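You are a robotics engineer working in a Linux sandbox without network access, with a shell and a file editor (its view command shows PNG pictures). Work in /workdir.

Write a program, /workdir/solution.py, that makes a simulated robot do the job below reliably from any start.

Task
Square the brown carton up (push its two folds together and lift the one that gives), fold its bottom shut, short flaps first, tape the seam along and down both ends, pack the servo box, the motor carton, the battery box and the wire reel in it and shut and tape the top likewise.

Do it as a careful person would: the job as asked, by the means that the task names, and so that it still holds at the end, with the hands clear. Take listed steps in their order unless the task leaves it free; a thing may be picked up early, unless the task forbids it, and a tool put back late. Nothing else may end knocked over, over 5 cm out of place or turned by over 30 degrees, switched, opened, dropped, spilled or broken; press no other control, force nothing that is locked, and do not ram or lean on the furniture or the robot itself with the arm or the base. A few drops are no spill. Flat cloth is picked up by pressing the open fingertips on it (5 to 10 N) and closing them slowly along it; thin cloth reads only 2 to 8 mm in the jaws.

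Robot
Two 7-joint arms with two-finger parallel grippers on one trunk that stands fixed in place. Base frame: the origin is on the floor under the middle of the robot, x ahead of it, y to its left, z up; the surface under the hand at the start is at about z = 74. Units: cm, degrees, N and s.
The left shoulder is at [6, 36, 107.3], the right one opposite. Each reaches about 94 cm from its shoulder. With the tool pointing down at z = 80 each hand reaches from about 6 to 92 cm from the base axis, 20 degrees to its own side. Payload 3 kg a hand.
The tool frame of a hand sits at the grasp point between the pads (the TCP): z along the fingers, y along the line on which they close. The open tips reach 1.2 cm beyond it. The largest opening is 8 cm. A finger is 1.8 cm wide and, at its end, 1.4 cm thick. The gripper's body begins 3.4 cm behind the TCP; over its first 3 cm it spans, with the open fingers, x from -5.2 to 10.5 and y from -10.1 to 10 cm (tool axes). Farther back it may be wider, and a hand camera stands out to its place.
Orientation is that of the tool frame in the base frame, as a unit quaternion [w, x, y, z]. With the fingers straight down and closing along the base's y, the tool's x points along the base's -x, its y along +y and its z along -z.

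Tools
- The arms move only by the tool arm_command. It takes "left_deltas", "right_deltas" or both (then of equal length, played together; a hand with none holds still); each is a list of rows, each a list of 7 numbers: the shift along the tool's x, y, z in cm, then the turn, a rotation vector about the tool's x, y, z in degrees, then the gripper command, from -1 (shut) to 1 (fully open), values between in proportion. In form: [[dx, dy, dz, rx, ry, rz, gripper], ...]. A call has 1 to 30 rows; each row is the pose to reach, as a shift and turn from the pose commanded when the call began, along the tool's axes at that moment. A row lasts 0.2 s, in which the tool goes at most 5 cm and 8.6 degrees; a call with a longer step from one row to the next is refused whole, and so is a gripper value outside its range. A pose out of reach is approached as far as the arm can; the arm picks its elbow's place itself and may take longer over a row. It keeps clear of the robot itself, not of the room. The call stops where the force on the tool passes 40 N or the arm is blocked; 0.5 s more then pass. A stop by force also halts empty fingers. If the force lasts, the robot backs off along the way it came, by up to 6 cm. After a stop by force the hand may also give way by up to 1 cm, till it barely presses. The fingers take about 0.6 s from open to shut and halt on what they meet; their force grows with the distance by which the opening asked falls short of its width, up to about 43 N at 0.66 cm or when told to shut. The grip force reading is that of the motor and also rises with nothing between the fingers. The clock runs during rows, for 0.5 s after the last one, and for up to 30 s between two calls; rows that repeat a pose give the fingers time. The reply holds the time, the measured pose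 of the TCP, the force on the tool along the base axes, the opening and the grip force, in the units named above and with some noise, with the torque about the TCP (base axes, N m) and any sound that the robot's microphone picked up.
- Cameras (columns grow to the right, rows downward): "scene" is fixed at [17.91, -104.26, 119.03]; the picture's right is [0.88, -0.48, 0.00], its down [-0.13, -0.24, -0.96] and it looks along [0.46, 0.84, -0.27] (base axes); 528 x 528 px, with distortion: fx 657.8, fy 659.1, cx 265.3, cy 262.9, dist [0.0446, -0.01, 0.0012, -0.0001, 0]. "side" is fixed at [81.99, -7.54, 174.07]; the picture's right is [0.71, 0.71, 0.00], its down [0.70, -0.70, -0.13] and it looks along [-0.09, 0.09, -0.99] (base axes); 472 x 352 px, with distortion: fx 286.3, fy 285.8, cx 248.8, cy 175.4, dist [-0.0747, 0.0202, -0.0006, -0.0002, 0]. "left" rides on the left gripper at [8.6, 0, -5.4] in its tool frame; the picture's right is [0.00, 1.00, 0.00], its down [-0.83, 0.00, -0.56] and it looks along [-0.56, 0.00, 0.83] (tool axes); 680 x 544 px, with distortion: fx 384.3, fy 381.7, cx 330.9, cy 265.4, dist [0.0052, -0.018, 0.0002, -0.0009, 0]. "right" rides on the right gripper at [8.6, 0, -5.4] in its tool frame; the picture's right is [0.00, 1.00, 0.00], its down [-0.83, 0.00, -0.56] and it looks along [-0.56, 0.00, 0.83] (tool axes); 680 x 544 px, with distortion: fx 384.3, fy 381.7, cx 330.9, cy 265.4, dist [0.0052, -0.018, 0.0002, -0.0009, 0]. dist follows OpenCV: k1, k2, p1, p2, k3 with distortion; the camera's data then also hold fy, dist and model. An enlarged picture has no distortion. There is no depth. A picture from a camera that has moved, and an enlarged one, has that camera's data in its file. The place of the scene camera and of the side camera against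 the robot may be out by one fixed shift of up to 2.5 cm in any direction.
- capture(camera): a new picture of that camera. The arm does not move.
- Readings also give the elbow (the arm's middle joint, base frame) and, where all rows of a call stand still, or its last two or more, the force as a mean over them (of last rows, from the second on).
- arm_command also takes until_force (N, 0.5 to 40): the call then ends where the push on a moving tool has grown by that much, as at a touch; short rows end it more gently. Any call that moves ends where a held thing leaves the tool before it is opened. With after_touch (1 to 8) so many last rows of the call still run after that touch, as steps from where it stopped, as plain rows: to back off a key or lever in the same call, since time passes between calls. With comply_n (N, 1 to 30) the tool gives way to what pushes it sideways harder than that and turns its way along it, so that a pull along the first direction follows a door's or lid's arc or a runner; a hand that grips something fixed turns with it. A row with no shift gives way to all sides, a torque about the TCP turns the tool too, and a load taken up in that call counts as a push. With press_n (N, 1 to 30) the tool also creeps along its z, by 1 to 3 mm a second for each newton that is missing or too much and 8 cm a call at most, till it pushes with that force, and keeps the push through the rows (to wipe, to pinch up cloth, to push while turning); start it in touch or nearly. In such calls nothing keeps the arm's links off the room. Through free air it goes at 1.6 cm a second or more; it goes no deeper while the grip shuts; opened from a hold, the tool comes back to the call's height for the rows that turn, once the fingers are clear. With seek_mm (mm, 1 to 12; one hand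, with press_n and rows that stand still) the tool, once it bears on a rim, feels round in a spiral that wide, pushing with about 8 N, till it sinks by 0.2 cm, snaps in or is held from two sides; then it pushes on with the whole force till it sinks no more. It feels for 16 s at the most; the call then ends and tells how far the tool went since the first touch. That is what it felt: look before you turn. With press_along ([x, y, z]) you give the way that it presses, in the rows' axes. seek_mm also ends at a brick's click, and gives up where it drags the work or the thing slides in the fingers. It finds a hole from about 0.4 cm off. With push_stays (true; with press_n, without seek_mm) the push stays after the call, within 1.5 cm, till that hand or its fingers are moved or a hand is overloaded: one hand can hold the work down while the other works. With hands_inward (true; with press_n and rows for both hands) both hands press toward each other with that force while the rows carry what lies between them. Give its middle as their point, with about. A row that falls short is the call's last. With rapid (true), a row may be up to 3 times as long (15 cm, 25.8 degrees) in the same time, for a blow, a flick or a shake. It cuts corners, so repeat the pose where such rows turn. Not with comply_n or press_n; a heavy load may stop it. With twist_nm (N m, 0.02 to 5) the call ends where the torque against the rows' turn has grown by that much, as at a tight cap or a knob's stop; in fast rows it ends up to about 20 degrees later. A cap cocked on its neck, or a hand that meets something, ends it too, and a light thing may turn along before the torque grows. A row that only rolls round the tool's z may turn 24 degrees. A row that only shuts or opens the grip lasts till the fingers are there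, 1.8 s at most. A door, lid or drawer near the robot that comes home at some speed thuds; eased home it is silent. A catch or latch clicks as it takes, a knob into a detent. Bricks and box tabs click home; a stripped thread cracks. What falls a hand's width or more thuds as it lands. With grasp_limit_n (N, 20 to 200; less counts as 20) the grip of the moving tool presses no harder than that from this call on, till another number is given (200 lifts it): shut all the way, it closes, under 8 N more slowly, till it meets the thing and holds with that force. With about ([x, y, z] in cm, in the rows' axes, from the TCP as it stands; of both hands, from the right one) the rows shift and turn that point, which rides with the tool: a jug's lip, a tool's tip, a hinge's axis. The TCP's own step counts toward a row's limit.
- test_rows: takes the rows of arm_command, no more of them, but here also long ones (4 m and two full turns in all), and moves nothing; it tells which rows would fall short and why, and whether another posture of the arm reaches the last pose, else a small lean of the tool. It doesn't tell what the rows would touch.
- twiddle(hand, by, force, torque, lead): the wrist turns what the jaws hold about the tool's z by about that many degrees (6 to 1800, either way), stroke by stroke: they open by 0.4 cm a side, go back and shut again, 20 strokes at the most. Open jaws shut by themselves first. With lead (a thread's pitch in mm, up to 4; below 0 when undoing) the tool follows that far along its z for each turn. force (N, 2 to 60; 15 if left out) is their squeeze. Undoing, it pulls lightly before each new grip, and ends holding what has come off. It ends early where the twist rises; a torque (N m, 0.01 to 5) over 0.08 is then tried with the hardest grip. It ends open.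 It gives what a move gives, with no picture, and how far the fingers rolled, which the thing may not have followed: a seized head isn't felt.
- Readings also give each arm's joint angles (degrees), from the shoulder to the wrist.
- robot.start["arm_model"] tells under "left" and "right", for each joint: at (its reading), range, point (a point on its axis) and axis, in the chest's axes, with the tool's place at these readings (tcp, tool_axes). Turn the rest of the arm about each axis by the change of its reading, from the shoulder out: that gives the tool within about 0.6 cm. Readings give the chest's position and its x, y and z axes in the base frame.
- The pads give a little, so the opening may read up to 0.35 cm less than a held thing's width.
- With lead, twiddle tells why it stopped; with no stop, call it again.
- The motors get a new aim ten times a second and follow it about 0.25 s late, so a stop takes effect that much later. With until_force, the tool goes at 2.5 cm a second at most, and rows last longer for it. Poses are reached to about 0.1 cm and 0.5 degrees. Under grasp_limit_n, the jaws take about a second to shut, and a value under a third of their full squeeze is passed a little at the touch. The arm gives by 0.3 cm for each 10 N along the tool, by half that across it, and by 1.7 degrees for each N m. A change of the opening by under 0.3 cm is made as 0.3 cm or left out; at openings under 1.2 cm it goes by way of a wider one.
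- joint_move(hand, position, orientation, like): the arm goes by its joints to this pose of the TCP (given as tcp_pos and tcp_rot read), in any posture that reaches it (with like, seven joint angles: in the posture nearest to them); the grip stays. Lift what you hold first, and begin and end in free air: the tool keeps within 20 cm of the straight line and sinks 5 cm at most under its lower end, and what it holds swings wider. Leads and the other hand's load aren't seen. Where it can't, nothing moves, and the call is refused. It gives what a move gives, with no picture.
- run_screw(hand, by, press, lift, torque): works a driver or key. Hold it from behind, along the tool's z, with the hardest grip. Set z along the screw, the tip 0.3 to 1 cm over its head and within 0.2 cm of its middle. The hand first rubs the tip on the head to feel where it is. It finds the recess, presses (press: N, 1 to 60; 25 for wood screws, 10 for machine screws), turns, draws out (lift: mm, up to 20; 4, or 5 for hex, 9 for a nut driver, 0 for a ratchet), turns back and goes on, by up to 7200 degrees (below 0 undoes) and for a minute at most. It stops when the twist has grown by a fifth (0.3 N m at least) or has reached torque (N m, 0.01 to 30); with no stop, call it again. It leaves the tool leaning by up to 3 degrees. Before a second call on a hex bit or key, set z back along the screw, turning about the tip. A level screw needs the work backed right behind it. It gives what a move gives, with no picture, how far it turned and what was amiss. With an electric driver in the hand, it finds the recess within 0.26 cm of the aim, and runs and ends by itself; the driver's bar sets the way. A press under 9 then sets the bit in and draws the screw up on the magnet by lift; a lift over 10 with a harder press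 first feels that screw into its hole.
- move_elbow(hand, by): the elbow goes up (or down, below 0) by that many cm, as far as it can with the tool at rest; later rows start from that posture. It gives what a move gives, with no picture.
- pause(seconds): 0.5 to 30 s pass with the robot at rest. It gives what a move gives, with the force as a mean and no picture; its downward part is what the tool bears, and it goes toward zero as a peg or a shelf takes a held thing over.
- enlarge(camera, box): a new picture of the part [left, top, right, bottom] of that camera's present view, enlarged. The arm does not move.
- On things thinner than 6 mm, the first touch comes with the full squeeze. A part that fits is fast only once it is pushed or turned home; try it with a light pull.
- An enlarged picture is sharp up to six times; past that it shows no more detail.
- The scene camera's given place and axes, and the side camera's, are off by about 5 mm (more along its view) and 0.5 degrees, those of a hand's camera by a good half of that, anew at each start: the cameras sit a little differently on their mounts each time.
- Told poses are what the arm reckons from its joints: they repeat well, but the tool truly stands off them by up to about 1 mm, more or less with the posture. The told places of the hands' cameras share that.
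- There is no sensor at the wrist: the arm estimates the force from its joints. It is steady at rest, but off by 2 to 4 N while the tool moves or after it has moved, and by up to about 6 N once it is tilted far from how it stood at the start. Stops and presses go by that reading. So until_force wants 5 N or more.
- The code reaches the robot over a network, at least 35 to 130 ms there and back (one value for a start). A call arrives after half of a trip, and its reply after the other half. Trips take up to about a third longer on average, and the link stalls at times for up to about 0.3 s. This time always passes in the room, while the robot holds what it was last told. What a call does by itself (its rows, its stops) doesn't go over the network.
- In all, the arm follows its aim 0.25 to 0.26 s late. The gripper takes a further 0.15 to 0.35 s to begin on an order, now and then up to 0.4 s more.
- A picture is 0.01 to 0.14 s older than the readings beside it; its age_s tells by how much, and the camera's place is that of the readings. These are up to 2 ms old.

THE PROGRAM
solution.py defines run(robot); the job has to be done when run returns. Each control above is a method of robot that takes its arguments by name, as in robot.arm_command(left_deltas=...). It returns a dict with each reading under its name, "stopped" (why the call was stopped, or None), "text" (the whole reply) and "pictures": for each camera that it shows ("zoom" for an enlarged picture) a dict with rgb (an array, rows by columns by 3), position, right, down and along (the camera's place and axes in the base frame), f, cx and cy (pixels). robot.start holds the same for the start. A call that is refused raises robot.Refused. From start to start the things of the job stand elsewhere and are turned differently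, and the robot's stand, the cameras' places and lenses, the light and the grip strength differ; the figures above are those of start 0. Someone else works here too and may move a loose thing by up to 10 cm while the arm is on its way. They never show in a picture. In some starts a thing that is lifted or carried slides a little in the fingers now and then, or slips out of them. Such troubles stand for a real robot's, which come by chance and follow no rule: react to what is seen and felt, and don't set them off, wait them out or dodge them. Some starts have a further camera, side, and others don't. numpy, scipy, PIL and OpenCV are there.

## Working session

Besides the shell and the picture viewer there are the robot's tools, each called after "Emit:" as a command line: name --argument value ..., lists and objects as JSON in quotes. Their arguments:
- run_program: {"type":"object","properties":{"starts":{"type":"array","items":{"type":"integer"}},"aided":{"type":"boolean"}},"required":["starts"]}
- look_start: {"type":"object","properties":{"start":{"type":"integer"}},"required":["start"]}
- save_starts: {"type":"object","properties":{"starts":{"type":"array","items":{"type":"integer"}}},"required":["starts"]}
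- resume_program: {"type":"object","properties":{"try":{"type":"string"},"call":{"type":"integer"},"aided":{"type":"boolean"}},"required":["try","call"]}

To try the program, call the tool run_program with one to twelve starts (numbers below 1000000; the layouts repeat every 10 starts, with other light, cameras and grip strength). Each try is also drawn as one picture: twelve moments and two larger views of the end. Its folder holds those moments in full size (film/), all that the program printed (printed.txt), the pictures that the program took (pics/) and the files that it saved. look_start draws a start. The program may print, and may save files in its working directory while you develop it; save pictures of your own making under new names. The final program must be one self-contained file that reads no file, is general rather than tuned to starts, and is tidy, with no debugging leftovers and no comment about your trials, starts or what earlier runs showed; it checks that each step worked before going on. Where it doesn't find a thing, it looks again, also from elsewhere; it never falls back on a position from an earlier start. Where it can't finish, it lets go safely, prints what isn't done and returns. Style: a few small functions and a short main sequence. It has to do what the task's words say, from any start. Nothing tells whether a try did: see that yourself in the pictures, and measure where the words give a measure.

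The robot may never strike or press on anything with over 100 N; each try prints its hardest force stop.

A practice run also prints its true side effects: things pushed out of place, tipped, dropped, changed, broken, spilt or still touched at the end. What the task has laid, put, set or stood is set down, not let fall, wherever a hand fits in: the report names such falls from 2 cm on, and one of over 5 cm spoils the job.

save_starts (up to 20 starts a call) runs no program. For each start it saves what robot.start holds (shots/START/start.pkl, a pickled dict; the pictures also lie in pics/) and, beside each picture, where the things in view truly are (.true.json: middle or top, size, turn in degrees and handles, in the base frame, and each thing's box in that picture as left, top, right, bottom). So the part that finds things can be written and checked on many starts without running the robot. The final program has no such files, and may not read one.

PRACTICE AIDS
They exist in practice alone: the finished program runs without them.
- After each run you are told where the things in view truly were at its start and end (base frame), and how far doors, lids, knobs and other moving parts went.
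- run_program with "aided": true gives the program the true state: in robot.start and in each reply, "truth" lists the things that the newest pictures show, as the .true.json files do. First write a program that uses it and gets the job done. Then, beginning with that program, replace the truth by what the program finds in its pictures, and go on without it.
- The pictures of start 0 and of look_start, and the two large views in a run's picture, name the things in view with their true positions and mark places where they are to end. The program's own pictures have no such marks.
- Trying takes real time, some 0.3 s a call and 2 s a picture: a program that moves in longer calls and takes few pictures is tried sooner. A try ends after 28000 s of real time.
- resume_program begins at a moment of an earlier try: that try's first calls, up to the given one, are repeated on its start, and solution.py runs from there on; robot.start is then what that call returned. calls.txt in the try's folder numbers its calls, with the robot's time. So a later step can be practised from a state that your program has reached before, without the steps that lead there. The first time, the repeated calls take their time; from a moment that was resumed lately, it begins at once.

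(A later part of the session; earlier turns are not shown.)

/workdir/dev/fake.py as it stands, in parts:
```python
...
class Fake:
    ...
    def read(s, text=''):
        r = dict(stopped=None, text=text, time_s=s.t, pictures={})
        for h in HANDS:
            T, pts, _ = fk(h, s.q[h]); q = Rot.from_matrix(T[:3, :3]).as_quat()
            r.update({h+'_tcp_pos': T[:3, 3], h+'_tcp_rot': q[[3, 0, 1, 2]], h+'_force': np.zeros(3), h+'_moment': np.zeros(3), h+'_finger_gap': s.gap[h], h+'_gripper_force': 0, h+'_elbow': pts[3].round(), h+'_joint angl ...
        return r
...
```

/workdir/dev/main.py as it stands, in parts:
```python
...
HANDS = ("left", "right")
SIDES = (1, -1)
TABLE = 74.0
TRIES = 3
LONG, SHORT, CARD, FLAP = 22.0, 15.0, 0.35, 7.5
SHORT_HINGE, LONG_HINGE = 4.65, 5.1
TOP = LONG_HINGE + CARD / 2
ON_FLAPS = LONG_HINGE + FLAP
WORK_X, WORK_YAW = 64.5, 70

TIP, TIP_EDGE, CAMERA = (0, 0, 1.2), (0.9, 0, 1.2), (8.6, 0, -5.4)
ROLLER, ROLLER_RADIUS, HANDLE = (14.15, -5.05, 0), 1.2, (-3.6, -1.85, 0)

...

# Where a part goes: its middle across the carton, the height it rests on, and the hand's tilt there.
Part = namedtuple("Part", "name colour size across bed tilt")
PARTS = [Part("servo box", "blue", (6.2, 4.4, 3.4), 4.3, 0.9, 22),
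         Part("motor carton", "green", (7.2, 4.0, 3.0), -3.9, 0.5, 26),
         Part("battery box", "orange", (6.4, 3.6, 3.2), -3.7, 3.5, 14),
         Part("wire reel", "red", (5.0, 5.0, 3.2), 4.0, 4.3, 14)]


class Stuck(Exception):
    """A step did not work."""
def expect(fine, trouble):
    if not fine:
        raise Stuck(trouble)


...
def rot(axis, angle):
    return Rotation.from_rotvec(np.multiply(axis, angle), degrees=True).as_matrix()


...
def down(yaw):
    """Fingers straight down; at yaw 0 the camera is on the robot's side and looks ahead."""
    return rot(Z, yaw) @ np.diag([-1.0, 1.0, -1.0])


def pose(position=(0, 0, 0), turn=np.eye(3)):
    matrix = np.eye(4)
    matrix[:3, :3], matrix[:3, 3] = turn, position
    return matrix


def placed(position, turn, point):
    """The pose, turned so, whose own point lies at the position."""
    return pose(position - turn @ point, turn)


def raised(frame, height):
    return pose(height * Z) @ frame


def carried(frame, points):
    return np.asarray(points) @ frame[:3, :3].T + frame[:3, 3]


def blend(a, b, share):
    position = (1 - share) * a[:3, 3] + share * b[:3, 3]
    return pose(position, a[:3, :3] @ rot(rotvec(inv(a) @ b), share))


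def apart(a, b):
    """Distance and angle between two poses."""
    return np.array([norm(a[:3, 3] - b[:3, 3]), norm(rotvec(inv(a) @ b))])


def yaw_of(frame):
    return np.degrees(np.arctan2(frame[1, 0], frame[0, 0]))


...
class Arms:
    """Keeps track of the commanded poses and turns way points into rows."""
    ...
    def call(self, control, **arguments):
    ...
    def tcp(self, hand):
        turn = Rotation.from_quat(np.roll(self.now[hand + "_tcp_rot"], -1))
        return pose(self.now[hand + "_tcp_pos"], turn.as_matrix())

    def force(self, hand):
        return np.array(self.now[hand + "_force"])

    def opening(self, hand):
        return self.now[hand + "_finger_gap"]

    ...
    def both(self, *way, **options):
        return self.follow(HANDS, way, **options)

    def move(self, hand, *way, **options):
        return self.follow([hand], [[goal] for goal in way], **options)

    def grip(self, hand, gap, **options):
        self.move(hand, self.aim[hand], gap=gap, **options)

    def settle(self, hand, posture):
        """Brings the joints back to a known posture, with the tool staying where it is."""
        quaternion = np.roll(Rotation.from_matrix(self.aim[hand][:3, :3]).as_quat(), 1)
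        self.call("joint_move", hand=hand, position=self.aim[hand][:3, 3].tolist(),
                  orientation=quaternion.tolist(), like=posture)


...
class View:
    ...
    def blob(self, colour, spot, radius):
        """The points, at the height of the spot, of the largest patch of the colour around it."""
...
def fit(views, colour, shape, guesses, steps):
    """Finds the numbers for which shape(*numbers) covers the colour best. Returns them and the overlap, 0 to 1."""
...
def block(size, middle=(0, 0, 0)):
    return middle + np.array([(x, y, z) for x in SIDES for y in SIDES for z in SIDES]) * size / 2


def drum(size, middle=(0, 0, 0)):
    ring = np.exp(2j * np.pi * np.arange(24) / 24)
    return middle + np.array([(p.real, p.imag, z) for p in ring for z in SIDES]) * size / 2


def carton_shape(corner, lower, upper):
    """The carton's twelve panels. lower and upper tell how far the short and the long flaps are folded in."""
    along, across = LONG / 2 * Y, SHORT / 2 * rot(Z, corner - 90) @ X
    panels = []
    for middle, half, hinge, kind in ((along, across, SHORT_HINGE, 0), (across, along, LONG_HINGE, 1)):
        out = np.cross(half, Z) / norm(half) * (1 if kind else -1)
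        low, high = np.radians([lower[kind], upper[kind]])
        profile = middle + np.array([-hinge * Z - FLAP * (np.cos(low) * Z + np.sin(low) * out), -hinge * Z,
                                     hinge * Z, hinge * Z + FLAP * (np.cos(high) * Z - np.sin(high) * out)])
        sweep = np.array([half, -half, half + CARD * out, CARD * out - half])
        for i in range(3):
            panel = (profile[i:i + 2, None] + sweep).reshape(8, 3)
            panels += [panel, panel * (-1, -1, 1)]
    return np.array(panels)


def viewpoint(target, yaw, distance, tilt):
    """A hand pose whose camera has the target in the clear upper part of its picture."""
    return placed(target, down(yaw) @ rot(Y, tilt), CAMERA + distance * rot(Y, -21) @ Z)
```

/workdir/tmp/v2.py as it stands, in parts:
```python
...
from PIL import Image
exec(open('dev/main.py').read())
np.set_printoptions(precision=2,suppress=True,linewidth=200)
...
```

View /workdir/tmp/m.png

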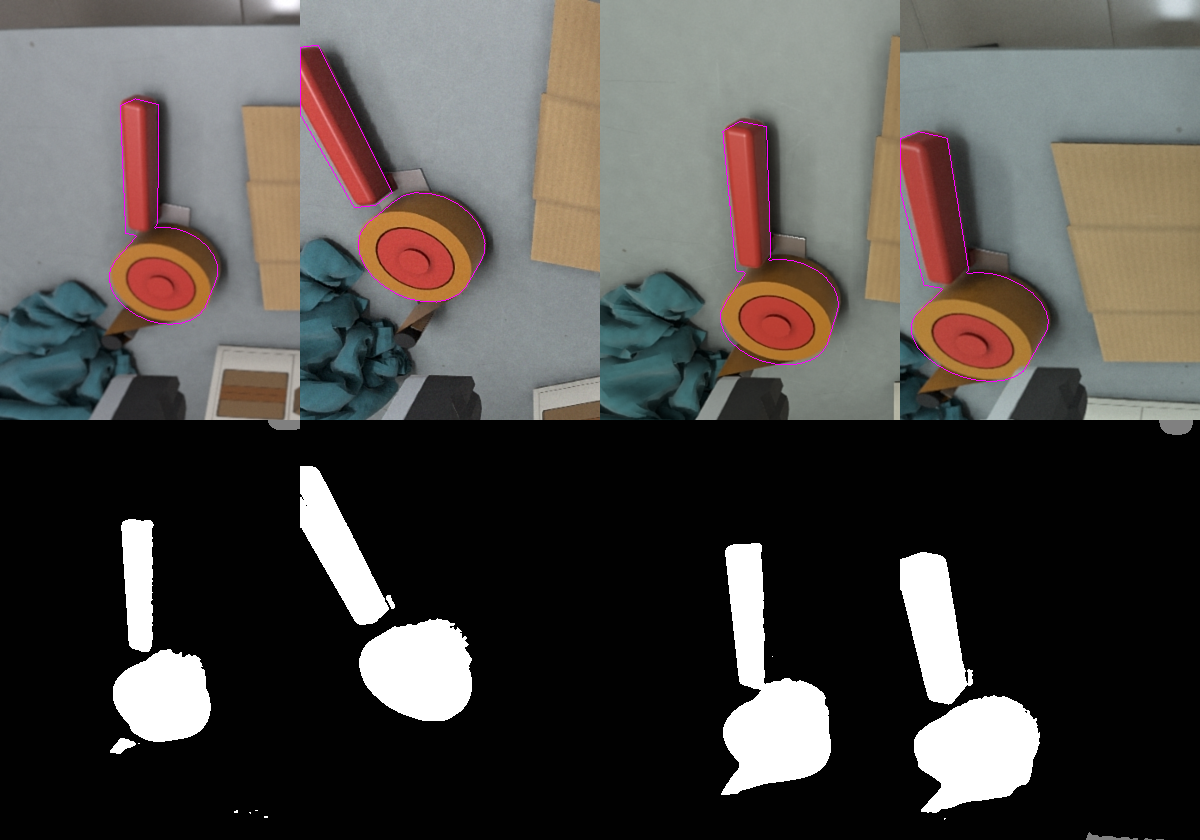

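View /workdir/tmp/m2.png

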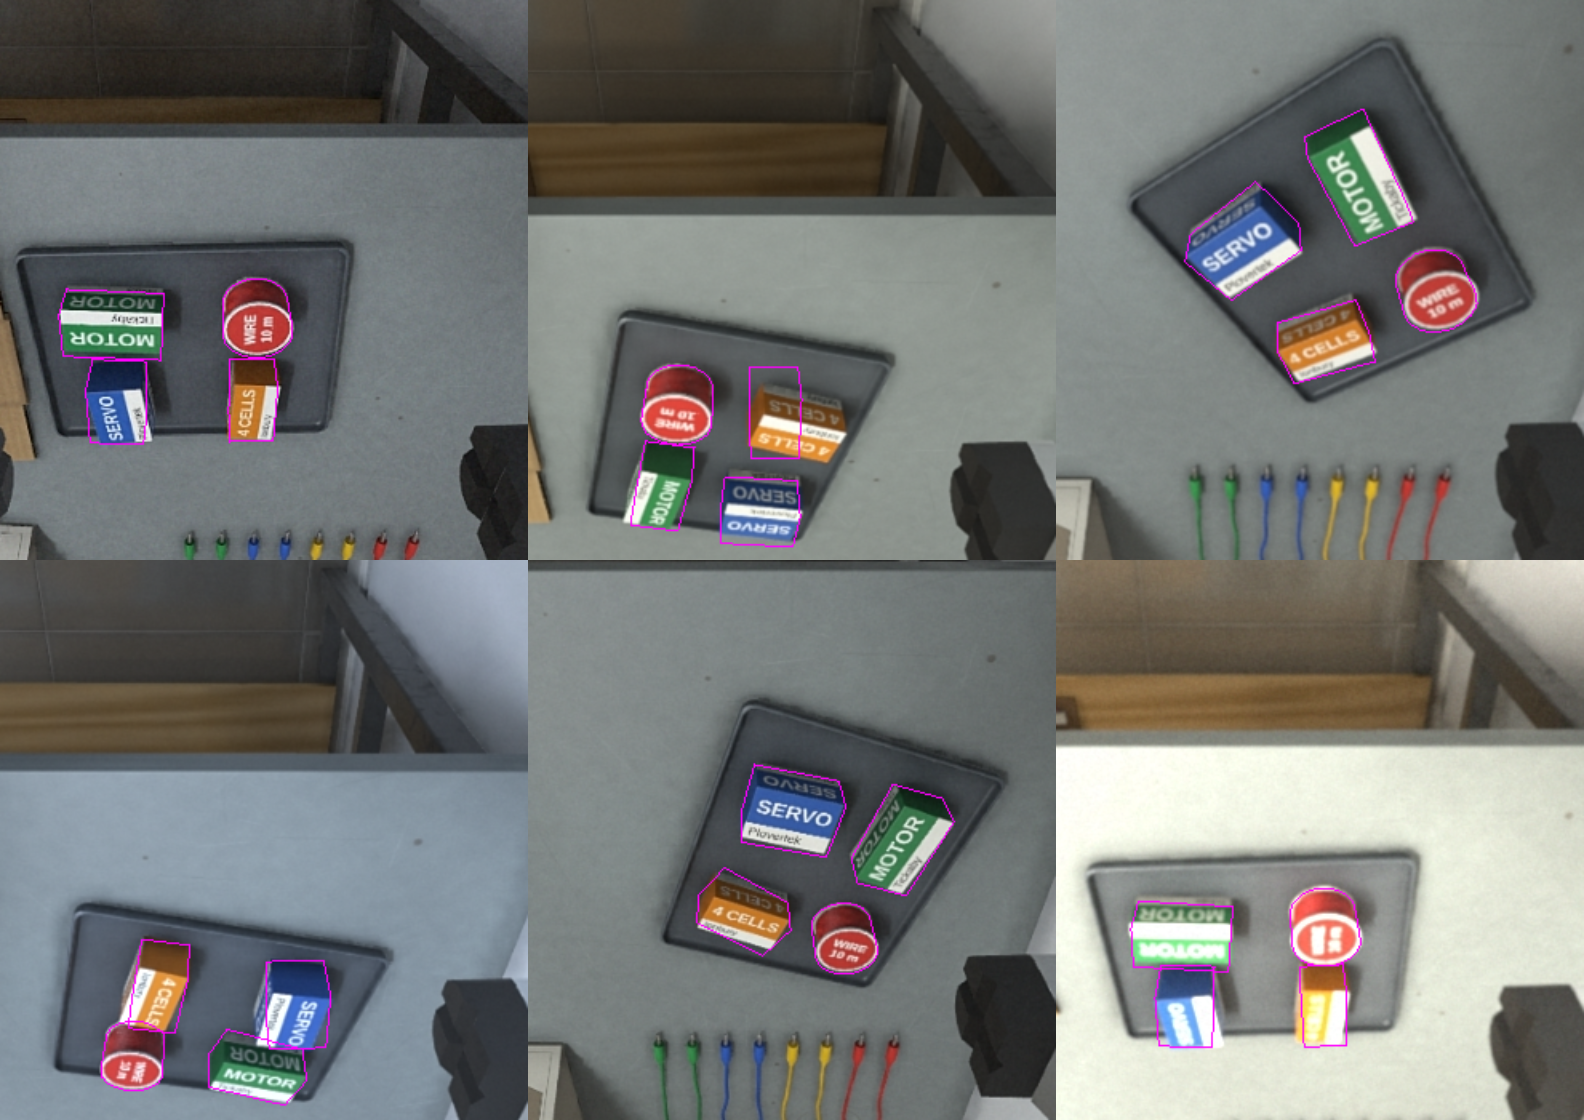

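```bash
cd /workdir && cp dev/main.py tmp/head.py && python3 - <<'EOF'
s=open('dev/main.py').read()
s=s.replace('''        sweep = np.array([half, -half, half + CARD * out, CARD * out - half])
        for i in range(3):
            panel = (profile[i:i + 2, None] + sweep).reshape(8, 3)
''','''        for i, inset in enumerate((0.3, 0, 0.3)):
            edge = half * (1 - inset / norm(half))
            panel = (profile[i:i + 2, None] + [edge, -edge, edge + CARD * out, CARD * out - edge]).reshape(8, 3)
''')
s=s.replace('''# Where a part goes: its middle across the carton, the height it rests on, and the hand's tilt there.
Part = namedtuple("Part", "name colour size across bed tilt")
PARTS = [Part("servo box", "blue", (6.2, 4.4, 3.4), 4.3, 0.9, 22),
         Part("motor carton", "green", (7.2, 4.0, 3.0), -3.9, 0.5, 26),
         Part("battery box", "orange", (6.4, 3.6, 3.2), -3.7, 3.5, 14),
         Part("wire reel", "red", (5.0, 5.0, 3.2), 4.0, 4.3, 14)]
''','''# The parts go in two stacks. edge: where a part's outer end lies across the carton; bed: the height it
# rests on; grip_tilt and tilt: how far the hand is tilted to take it and to set it down.
Part = namedtuple("Part", "name colour size edge bed grip_tilt tilt")
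PARTS = [Part("servo box", "blue", (6.2, 4.4, 3.4), 7.3, 0.8, 10, 22),
         Part("motor carton", "green", (7.2, 4.0, 3.0), -7.4, 0.5, 18, 26),
         Part("battery box", "orange", (6.4, 3.6, 3.2), -6.8, 3.5, 10, 14),
         Part("wire reel", "red", (5.0, 5.0, 3.2), 6.5, 4.2, 10, 14)]
''')
s=s.replace('''WORK_X, WORK_YAW = 64.5, 70
''','''WORK_X, WORK_YAW = 64.5, 70
LEFT_SHOULDER = np.array([6, 36, 107.3])
POSTURE = {"left": [-25, -5, 0, 110, 0, 57, -20], "right": [0, -5, 0, 110, 0, 57, -50]}
''')
s+='''

# ---------------------------------------------------------------- finding

Carton = namedtuple("Carton", "frame corner shorts longs views")


def rest(arms, place):
    """Takes the hands to where their cameras see the place from both sides."""
    homes = [viewpoint(place + 8 * Z, -75 * side, 51, -12) for side in SIDES]
    if any(apart(home, arms.aim[hand]).max() > 0.01 for hand, home in zip(HANDS, homes)):
        arms.both(homes, gap=8)
        for hand in HANDS:
            arms.settle(hand, POSTURE[hand])


def find_carton(arms, place, shape, guesses, steps):
    """Fits shape(x, y, ...) to the carton; where it does not fit, looks again from elsewhere."""
    for shift in (0, 10, -10):
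        spot = place + shift * Y
        rest(arms, spot)
        views = [arms.view(hand) for hand in HANDS]
        points = np.vstack([view.blob("card", spot + 6 * Z, 32) for view in views])
        if len(points) > 5000:
            x, y, _ = points.mean(axis=0)
            numbers, overlap = fit(views, "card", shape, [(x, y, *guess) for guess in guesses], (1, 1, *steps))
            if overlap > 0.88:
                return numbers, views
    raise Stuck("the carton is not seen lying or standing as it should")


def find_lying(arms, place):
    """The carton on a long wall, flat or open. Its frame here lies on the table under its middle, x ahead."""
    def shape(x, y, yaw, corner):
        height = TABLE + CARD + SHORT / 2 * abs(np.sin(np.radians(corner)))
        return carried(pose((x, y, height), rot(Z, yaw) @ rot(Y, -90)), carton_shape(corner, (0, 0), (0, 0)))

    guesses = [(yaw, corner) for yaw in range(-30, 31, 15) for corner in (3, 45, 90)]
    (x, y, yaw, corner), views = find_carton(arms, place, shape, guesses, (3, 4))
    return Carton(pose((x, y, TABLE), rot(Z, yaw)), corner, 0, 0, views)


def find_standing(arms, place, height):
    """The carton upright with its middle at that height: on its open flaps, or on its shut bottom."""
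    lower = (0, 0) if height == ON_FLAPS else (90, 90)

    def shape(x, y, yaw, corner, *upper):
        frame = pose((x, y, TABLE + height), rot(Z, yaw))
        return carried(frame, carton_shape(corner, lower, np.clip(upper, -120, 90)))

    flaps = [(0, 0), (90, 0), (90, 50), (90, 88), (0, -70), (90, -70)]
    guesses = [(WORK_YAW + yaw, 90, *upper) for yaw in (-20, 0, 20) for upper in flaps]
    (x, y, yaw, corner, shorts, longs), views = find_carton(arms, place, shape, guesses, (3, 3, 8, 8))
    return Carton(pose((x, y, TABLE + height), rot(Z, yaw + (corner - 90) / 2)), corner, shorts, longs, views)


def find_thing(arms, hand, name, colour, solids, spots, distance):
    """Searches round the spots, at their height, in turn and takes a last look from right above the thing."""
    yaw = -75 if hand == "left" else 75
    for spot in np.array(spots):
        def shape(x, y, turn):
            return [carried(pose((x, y, spot[2]), rot(Z, turn)), solid) for solid in solids]

        for height in (45, distance, distance, distance):
            arms.move(hand, viewpoint(spot, yaw, height, 17), gap=8)
            view = arms.view(hand)
            points = view.blob(colour, spot, height / 2)
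            if len(points) < 100:
                break
            x, y, _ = points.mean(axis=0)
            (x, y, turn), overlap = fit([view], colour, shape, [(x, y, a) for a in range(-180, 180, 15)], (0.5, 0.5, 5))
            if height == distance and overlap > 0.5 and norm((x, y) - spot[:2]) < 2.5:
                return pose((x, y, spot[2]), rot(Z, turn))
            spot = np.array([x, y, spot[2]])
    raise Stuck(f"the {name} is not found")


def find_gun(arms):
    solids = [block((13, 2.1, 3.1), (-8.8, -1.85, 0)), drum((10.7, 10.7, 4.8), (3.7, 0.85, 0))]
    spots = [(x, y, TABLE + 2.9) for x, y in ((72, -38), (66, -55), (72, -22))]
    return find_thing(arms, "right", "tape gun", "gun", solids, spots, 32)


def part_solid(part):
    return (drum if part.name == "wire reel" else block)(part.size)


def find_part(arms, part):
    spots = [(x, y, TABLE + 0.4 + part.size[2] / 2) for x, y in ((74, 32), (62, 42), (72, 12), (62, 18))]
    return find_thing(arms, "left", part.name, part.colour, [part_solid(part)], spots, 22)


def choose_place(arms):
    """A spot on the table midway between the tape gun and the parts."""
    right = carried(find_gun(arms), (3.7, 0.85, 0))[1] + 5.5
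    left = min(find_part(arms, part)[1, 3] for part in PARTS) - 7
    return np.array([WORK_X, np.clip((left + right) / 2, -14, -6), TABLE])


# ---------------------------------------------------------------- squaring the carton up

def bring(arms, place):
    """Slides the flat carton to the place under the fingertips of both hands."""
    def hands(frame, lift):
        return [frame @ placed((-3, y, z + lift), down(0), TIP) for y, z in ((13.5, 0.55), (-13.5, 0.8))]

    carton = find_lying(arms, place)
    if carton.corner > 15 or all(apart(carton.frame, pose(place)) < (2, 5)):
        return True
    arms.both(hands(carton.frame, 12), hands(carton.frame, 2), gap=4)
    arms.both(*[hands(blend(carton.frame, pose(place), share), 0) for share in np.linspace(0, 1, 6)], step=0.6)
    arms.both(hands(pose(place), 12))


def on_folds(frame, corner, squeeze, rock=None, lift=None):
    """Both hands with a fingertip's edge in the two folds, when the carton is open by that corner angle.

    The carton is rocked up about the lower crease between the folds and drawn to the right as it opens.
    """
    rock = np.interp(corner, (30, 90, 145), (0, 30, 42)) if rock is None else rock
    lift = np.interp(corner, (8, 30), (0.05, 0.8)) if lift is None else lift
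    crease = np.array([0, np.interp(corner, (20, 75), (SHORT / 2, 0)) - LONG / 2, CARD + lift])
    left, right = crease + LONG * rot(X, rock) @ Y, crease - SHORT * rot(X, rock - corner) @ Y
    inward = squeeze * (right - left) / norm(right - left)
    left_tilt = np.interp(corner - rock, (10, 45, 60, 103), (12, 25, 38, 75))
    right_tilt = np.interp(corner, (10, 60), (20, 35))
    return [frame @ placed(left + inward, rot(X, -left_tilt) @ down(90), TIP_EDGE),
            frame @ placed(right - inward, rot(X, right_tilt) @ down(-90), TIP_EDGE)]


def square_up(arms, place):
    """Pushes the two folds together, lifts the right one and bends the creases past square until they stay."""
    def opened(corners):
        return [on_folds(frame, corner, np.interp(corner, (10, 30, 90), (0.9, 0.55, 0.35))) for corner in corners]

    carton = find_lying(arms, place)
    if abs(carton.corner - 90) < 15:
        return True
    expect(carton.corner < 15, "the carton is half open")
    frame = carton.frame
    beside = on_folds(frame, 2, -1.2)
    arms.both([raised(hand, 12) for hand in beside], [raised(hand, 2) for hand in beside], gap=4)
    arms.both(beside, step=1.5)
    arms.both(*opened([2]), step=0.3)
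    arms.both(*opened(np.linspace(2, 132, 23)[1:]), step=1)
    arms.call("pause", seconds=15)
    way_back = zip(np.interp(range(11), (0, 5, 10), (105, 105, 88)), np.interp(range(11), (0, 5, 10), (33, 15, 6)))
    arms.both(*opened(np.linspace(132, 105, 6)[1:]), *[on_folds(frame, a, 0.3, rock, 0.2) for a, rock in way_back], step=0.8)
    left, right = arms.aim["left"], arms.aim["right"]
    clear = [pose(frame[:3, :3] @ (0, 2.5, 0)) @ left, pose(frame[:3, :3] @ (0, -2, 1.5)) @ right]
    arms.both(clear, step=0.6)
    arms.both([pose(clear[0][:3, 3] + (0, 3, 26), down(60)), pose(clear[1][:3, 3] + (0, -3, 14), down(-60))])


def stand_up(arms, place):
    """Pinches the upper long flap and stands the tube on its top flaps."""
    tube = find_lying(arms, place)
    lean = SHORT / 2 * rot(X, tube.corner - 90) @ Z
    lying = tube.frame @ pose((0, 0, CARD + lean[2]), rot(Y, -90))
    pinch = pose((lean[2] + CARD / 2, -lean[1], 10.4), down(90))
    upright = pose(place + ON_FLAPS * Z)
    turned = upright @ pose(turn=rot(Z, WORK_YAW - 180))
    start = lying @ pinch
    arms.move("right", pose(start[:3, 3] + (-6, 0, 14), rot(Y, -40) @ down(90)), start @ pose(-6 * Z), gap=4)
    arms.move("right", start, step=2)
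    arms.grip("right", 0, grasp_limit_n=200)
    expect(0.05 < arms.opening("right") < 0.8, "the flap is not in the fingers")
    shares = np.linspace(0, 1, 9)
    arms.move("right", raised(start, 2),
              *[raised(blend(lying, upright, s), 7 * np.sin(np.pi * (0.85 * s + 0.1)) + 2 * s) @ pinch for s in shares],
              *[raised(blend(upright, turned, s), 2) @ pinch for s in shares], step=2, turn=6)
    arms.move("right", turned @ pinch, step=0.5)
    arms.grip("right", 4)
    arms.move("right", raised(arms.aim["right"], 9))
    find_standing(arms, place, ON_FLAPS)
    return True


# ---------------------------------------------------------------- folding

def on_flap(out, angle, radius, off):
    """A point at that radius on the upper flap that faces out, folded in by the angle, and so far off its outside."""
    half, hinge = (LONG / 2, SHORT_HINGE) if out[1] else (SHORT / 2, LONG_HINGE)
    sine, cosine = np.sin(np.radians(angle)), np.cos(np.radians(angle))
    return out * (half + CARD / 2 - radius * sine + off * cosine) + Z * (hinge + radius * cosine + off * sine)


def fold_shorts(arms, place, height):
    """One finger of each hand bends a short flap far in, so that it springs back to level."""
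    def gap(angle):
        return np.interp(angle, (-15, 60), (2, 8))

    def hands(angle, radius, lift=0):
        tilt = np.interp(angle, (30, 70), (0, 8))
        return [carton.frame @ placed(on_flap(side * Y, angle, radius, 0.95) + lift * Z,
                                      rot(X, -side * tilt) @ down(90 + 90 * side), (0, gap(angle) / 2 + 0.7, 0.5))
                for side in SIDES]

    carton = find_standing(arms, place, height)
    if carton.shorts > 20:
        return True
    angles = np.linspace(-15, 148, 17)
    arms.both(hands(-15, 5.5, 8), hands(-15, 5.5), gap=2)
    arms.both(*[hands(a, np.interp(a, (40, 110, 148), (5.5, 4.2, 3.6))) for a in angles], gap=gap(angles), step=1.2)
    arms.call("pause", seconds=5)
    arms.both(*[hands(a, 3.6) for a in np.linspace(148, 70, 5)], hands(70, 3.6, 10), step=2)


def at_longs(frame, point, tilt):
    """Both hands, cameras outward and tilted so, with their fingertips at the point and at its mirror image."""
    return [frame @ placed(np.multiply(point, (side, 1, 1)), rot(Y, side * tilt) @ down(90 + 90 * side), (0, 0, 0.3))
            for side in SIDES]


def fold_longs(arms, place, height):
    """Folds both long flaps down and holds them there, so that they spring back only to a low roof."""
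    def hands(angle, radius, shift=0):
        return at_longs(carton.frame, on_flap(X, angle, radius, 1.2) + shift, np.interp(angle, (0, 70), (8, 28)))

    carton = find_standing(arms, place, height)
    if carton.longs > 30:
        return True
    if carton.longs < -15:
        arms.both(at_longs(carton.frame, (19, 0, 16), 28), at_longs(carton.frame, (17.5, 0, 6), 28), gap=5)
        arms.both(at_longs(carton.frame, (14.8, 0, 5.6), 28), at_longs(carton.frame, (12.6, 0, 9), 22), step=1.2)
    else:
        arms.both(hands(-12, 6, 8 * Z), hands(-12, 6), gap=5)
    arms.both(*[hands(a, np.interp(a, (30, 80), (6, 4.6))) for a in np.linspace(-12, 93, 13)], step=1.2)
    arms.call("pause", seconds=8)
    arms.both(*[hands(a, 4.6) for a in (70, 50, 30)], hands(20, 4.6, 8 * (X + Z)), step=2)


def spread_longs(arms, place):
    """Bends the long top flaps outward, so that a hand can go down into the carton."""
    def hands(angle, radius, lift=0):
        return at_longs(carton.frame, on_flap(X, angle, radius, -1.2) + lift * Z, np.interp(angle, (-90, 0), (-5, 12)))

    carton = find_standing(arms, place, TOP)
    if carton.longs < -55:
        return True
    arms.both(hands(8, 6.3, 9), gap=5)
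    arms.both(hands(8, 6.3), step=2)
    arms.both(*[hands(a, np.interp(a, (-80, -20), (5.5, 6.3))) for a in np.linspace(8, -116, 15)], step=1.2)
    arms.call("pause", seconds=5)
    arms.both(*[hands(a, 5.5) for a in (-90, -65, -40)], hands(-40, 5.5, 10), step=2)


def turn_over(arms, place):
    """Takes the carton by its long walls between the fingertips of both hands and rolls it onto its bottom."""
    def hands(frame, tilt, across, lift=0):
        edge = 0.9 * np.sign(tilt)
        return [raised(frame @ placed((side * across, 0, -edge - 1), np.column_stack([-Z, -side * Y, -side * X])
                                      @ rot(Y, -tilt), (edge, 0, 1.2)), lift) for side in SIDES]

    def rolled(share):
        aloft = blend(raised(start, 6.5), pose(place + (ON_FLAPS + 6.5) * Z, rot(Z, WORK_YAW)), share)
        return hands(aloft @ pose(turn=rot(X, 180 * share)), 26 * share - 13, 7.2)

    start = find_standing(arms, place, ON_FLAPS).frame
    end = pose(place + TOP * Z, rot(Z, WORK_YAW) @ rot(X, 180))
    arms.both(hands(start, -60, 20, 14), hands(start, -28, 11), hands(start, -13, 9.3), gap=8)
    arms.both(hands(start, -13, 7.2), step=0.5)
    arms.both(rolled(0), step=1.5)
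    arms.both(*[rolled(share) for share in np.linspace(0, 1, 25)])
    arms.both(hands(end, 13, 7.2, 1.7), step=1.5)
    arms.both(hands(end, 13, 7.2), step=0.5)
    arms.both(hands(end, 13, 10, 0.2), step=1)
    arms.both(hands(end, 60, 18, 19))
    find_standing(arms, place, TOP)
    return True


# ---------------------------------------------------------------- taping

def with_roller(frame, along, height, lean):
    """The right hand's pose that has the gun's roller over the seam's line, so high above the carton's top."""
    turn = rot(X, -lean) @ np.column_stack([-Z, -Y, -X])
    return frame @ placed((0, along, TOP + height), turn, ROLLER) @ pose(HANDLE, down(0))


def feel_wall(arms, frame, side, height, lean):
    """Creeps up to an end wall until the roller presses on it. Returns where along the seam that is."""
    free = None
    for along in side * (LONG / 2 + CARD + ROLLER_RADIUS - np.arange(-1.2, 2.1, 0.3)):
        arms.move("right", with_roller(frame, along, height, lean), step=0.5)
        push = side * arms.force("right") @ frame[:3, 1]
        free = push if free is None else min(free, push)
        if push - free > 4.5:
            return along
    raise Stuck("the roller does not meet the end wall")


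def lay_tape(arms, frame):
    """Runs the gun up the far end, along the seam and down the near end, while the left hand holds the flaps."""
    def run_gun(*way, **options):
        arms.move("right", *[with_roller(frame, *point) for point in way], **options)

    def on_seam(height):
        return frame @ placed((0, 5, TOP + height), rot(X, -20) @ down(-90), TIP_EDGE)

    def on_side(across, height):
        return frame @ placed((across, 0, TOP + height), rot(Y, 40) @ down(180), TIP_EDGE)

    arms.move("left", on_seam(10), on_seam(5), gap=6)
    arms.move("left", on_seam(-0.5), step=1)
    run_gun((-14.5, -4.55, -22), step=2)
    far = feel_wall(arms, frame, -1, -4.55, -22)
    run_gun((far, -1.5, -22), (far - 0.3, 0, -22), (far + 0.2, 1.1, -22), (-10, 0.9, -22), (-7, 0.8, -22), step=0.5)
    arms.move("left", on_seam(5), blend(on_seam(6), on_side(12, 6), 0.6), on_side(10, 5), on_side(5.5, 2))
    arms.move("left", on_side(5.5, -0.6), step=1)
    run_gun((-2, 0.8, -12), (11, 0.8, -8), (14.2, 0.8, 0), step=1)
    run_gun((14.2, 0.3, 60), (14.2, -1.6, 62), step=1, turn=5)
    near = feel_wall(arms, frame, 1, -1.6, 62)
    run_gun((near, -4.15, 62), step=0.5)
    run_gun((near + 0.2, -4.15, 38), step=0.5, turn=3)
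    run_gun((16, -4, 40), step=1)
    arms.move("left", on_side(5.5, 5), on_side(20, 10))


def tape(arms, place, height):
    frame = find_standing(arms, place, height).frame
    hold = find_gun(arms) @ pose(HANDLE, down(0))
    arms.move("right", raised(hold, 14), raised(hold, 5), gap=6)
    expect(not arms.move("right", hold, until_force=15), "the way to the gun's handle is blocked")
    arms.grip("right", 0, grasp_limit_n=200)
    expect(abs(arms.opening("right") - 2.2) < 0.5, "the gun's handle is not in the fingers")
    over_far, over_near = with_roller(frame, -16, 3, -10), with_roller(frame, 16, 3, 10)
    lifted, upended = pose((-2, 0, 14)) @ hold, pose((64, -38, TABLE + 34), with_roller(frame, 0, 0, 0)[:3, :3])
    arms.move("right", lifted, step=2)
    arms.move("right", upended, over_far @ pose(-15 * Z), over_far)
    lay_tape(arms, frame)
    arms.move("right", over_near, pose(-22 * Y) @ over_near, upended, lifted, raised(hold, 2))
    arms.move("right", raised(hold, 0.1), step=0.5)
    arms.grip("right", 6)
    arms.move("right", raised(hold, 15))
    find_standing(arms, place, height)
    return True


# ---------------------------------------------------------------- packing

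def grasp_pose(part, frame):
    """The left hand's pose on a part, across its width, leaning outward where it would not reach otherwise."""
    out = (frame[:3, 3] - LEFT_SHOULDER) * (1, 1, 0)
    bearing = np.degrees(np.arctan2(out[1], out[0]))
    yaw = -90 if part.name == "wire reel" else (yaw_of(frame) - bearing + 185) % 180 - 185
    turn = down(bearing + yaw) @ rot(Y, part.grip_tilt)
    for _ in range(25):
        if norm(out - 21 * turn[:, 2] * (1, 1, 0)) > 75:
            turn = rot(np.cross(out, Z) / norm(out), 1) @ turn
    return pose(frame[:3, 3] + (part.size[2] / 2 - 0.3) * Z, turn)


def held_solid(arms, part, pitch):
    """The part's corners in the frame of the left hand, as its camera sees them."""
    def in_hand(x, z, pitch):
        return carried(pose((x, 0, z), rot(Y, pitch)), part_solid(part))

    depth = part.size[2] / 2 - 0.3
    guess = (*(depth * rot(Y, pitch) @ Z)[::2], pitch)
    tool = arms.tcp("left")
    numbers, overlap = fit([arms.view("left")], part.colour, lambda *n: [carried(tool, in_hand(*n))], [guess], (0.3, 0.3, 3))
    expect(overlap > 0.5, f"the {part.name} is not seen in the fingers")
    return in_hand(*guess)


def pack(arms, place, part):
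    carton = find_standing(arms, place, TOP)
    side = np.sign(part.edge)
    spot = carried(carton.frame, (part.edge - side * part.size[0] / 2, 0, part.bed + part.size[2] - TOP))
    if any(len(view.blob(part.colour, spot, 6)) > 150 for view in carton.views):
        return True
    grasp = grasp_pose(part, find_part(arms, part))
    arms.move("left", raised(grasp, 12), raised(grasp, 4), gap=part.size[1] + 2.2)
    expect(not arms.move("left", grasp, until_force=10), f"the way to the {part.name} is blocked")
    arms.grip("left", 0, grasp_limit_n=20)
    expect(arms.opening("left") > 2.5, f"the {part.name} is not in the fingers")
    arms.move("left", raised(grasp, 10))
    solid = held_solid(arms, part, -np.degrees(np.arcsin(grasp[2, 0])))
    turn = down(90 + 90 * side) @ rot(Y, part.tilt)
    corners = solid @ turn.T
    bed = carton.frame @ pose((part.edge - side * np.max(side * corners[:, 0]), 0, part.bed - TOP - corners[:, 2].min()), turn)

    def off_bed(outward, height):
        return pose(carton.frame[:3, :3] @ (side * outward, 0, height)) @ bed

    aside = pose(carton.frame[:3, 3] + (-4, 26, 20), down(-60))
    arms.move("left", aside, off_bed(-2, 18))
    expect(not arms.move("left", off_bed(-1.5, 4.8), off_bed(0.3, 4.5), off_bed(0, 4), until_force=10), "the way in is blocked")
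    arms.move("left", off_bed(0, -0.6), until_force=7)
    arms.grip("left", arms.opening("left") + 1.5)
    arms.move("left", off_bed(-1, 5), off_bed(-2, 18), step=2)


# ---------------------------------------------------------------- the job

def run(robot):
    arms = Arms(robot)
    place = choose_place(arms)
    steps = [("bring the carton within reach", bring), ("square the carton up", square_up), ("stand it bottom up", stand_up),
             ("fold the short bottom flaps", fold_shorts, ON_FLAPS), ("fold the long bottom flaps", fold_longs, ON_FLAPS),
             ("tape the bottom", tape, ON_FLAPS), ("turn the carton over", turn_over), ("spread the long top flaps", spread_longs),
             *[(f"pack the {part.name}", pack, part) for part in PARTS],
             ("fold the short top flaps", fold_shorts, TOP), ("fold the long top flaps", fold_longs, TOP),
             ("tape the top", tape, TOP)]
    for name, step, *details in steps:
        print("==", name)
        for _ in range(TRIES):
            if step(arms, place, *details):
                break
        else:
            raise Stuck(name)
'''
open('dev/main.py','w').write(s)
EOF
python3 -m py_compile dev/main.py && wc dev/main.py
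```

```text
  688  4214 32396 dev/main.py
```

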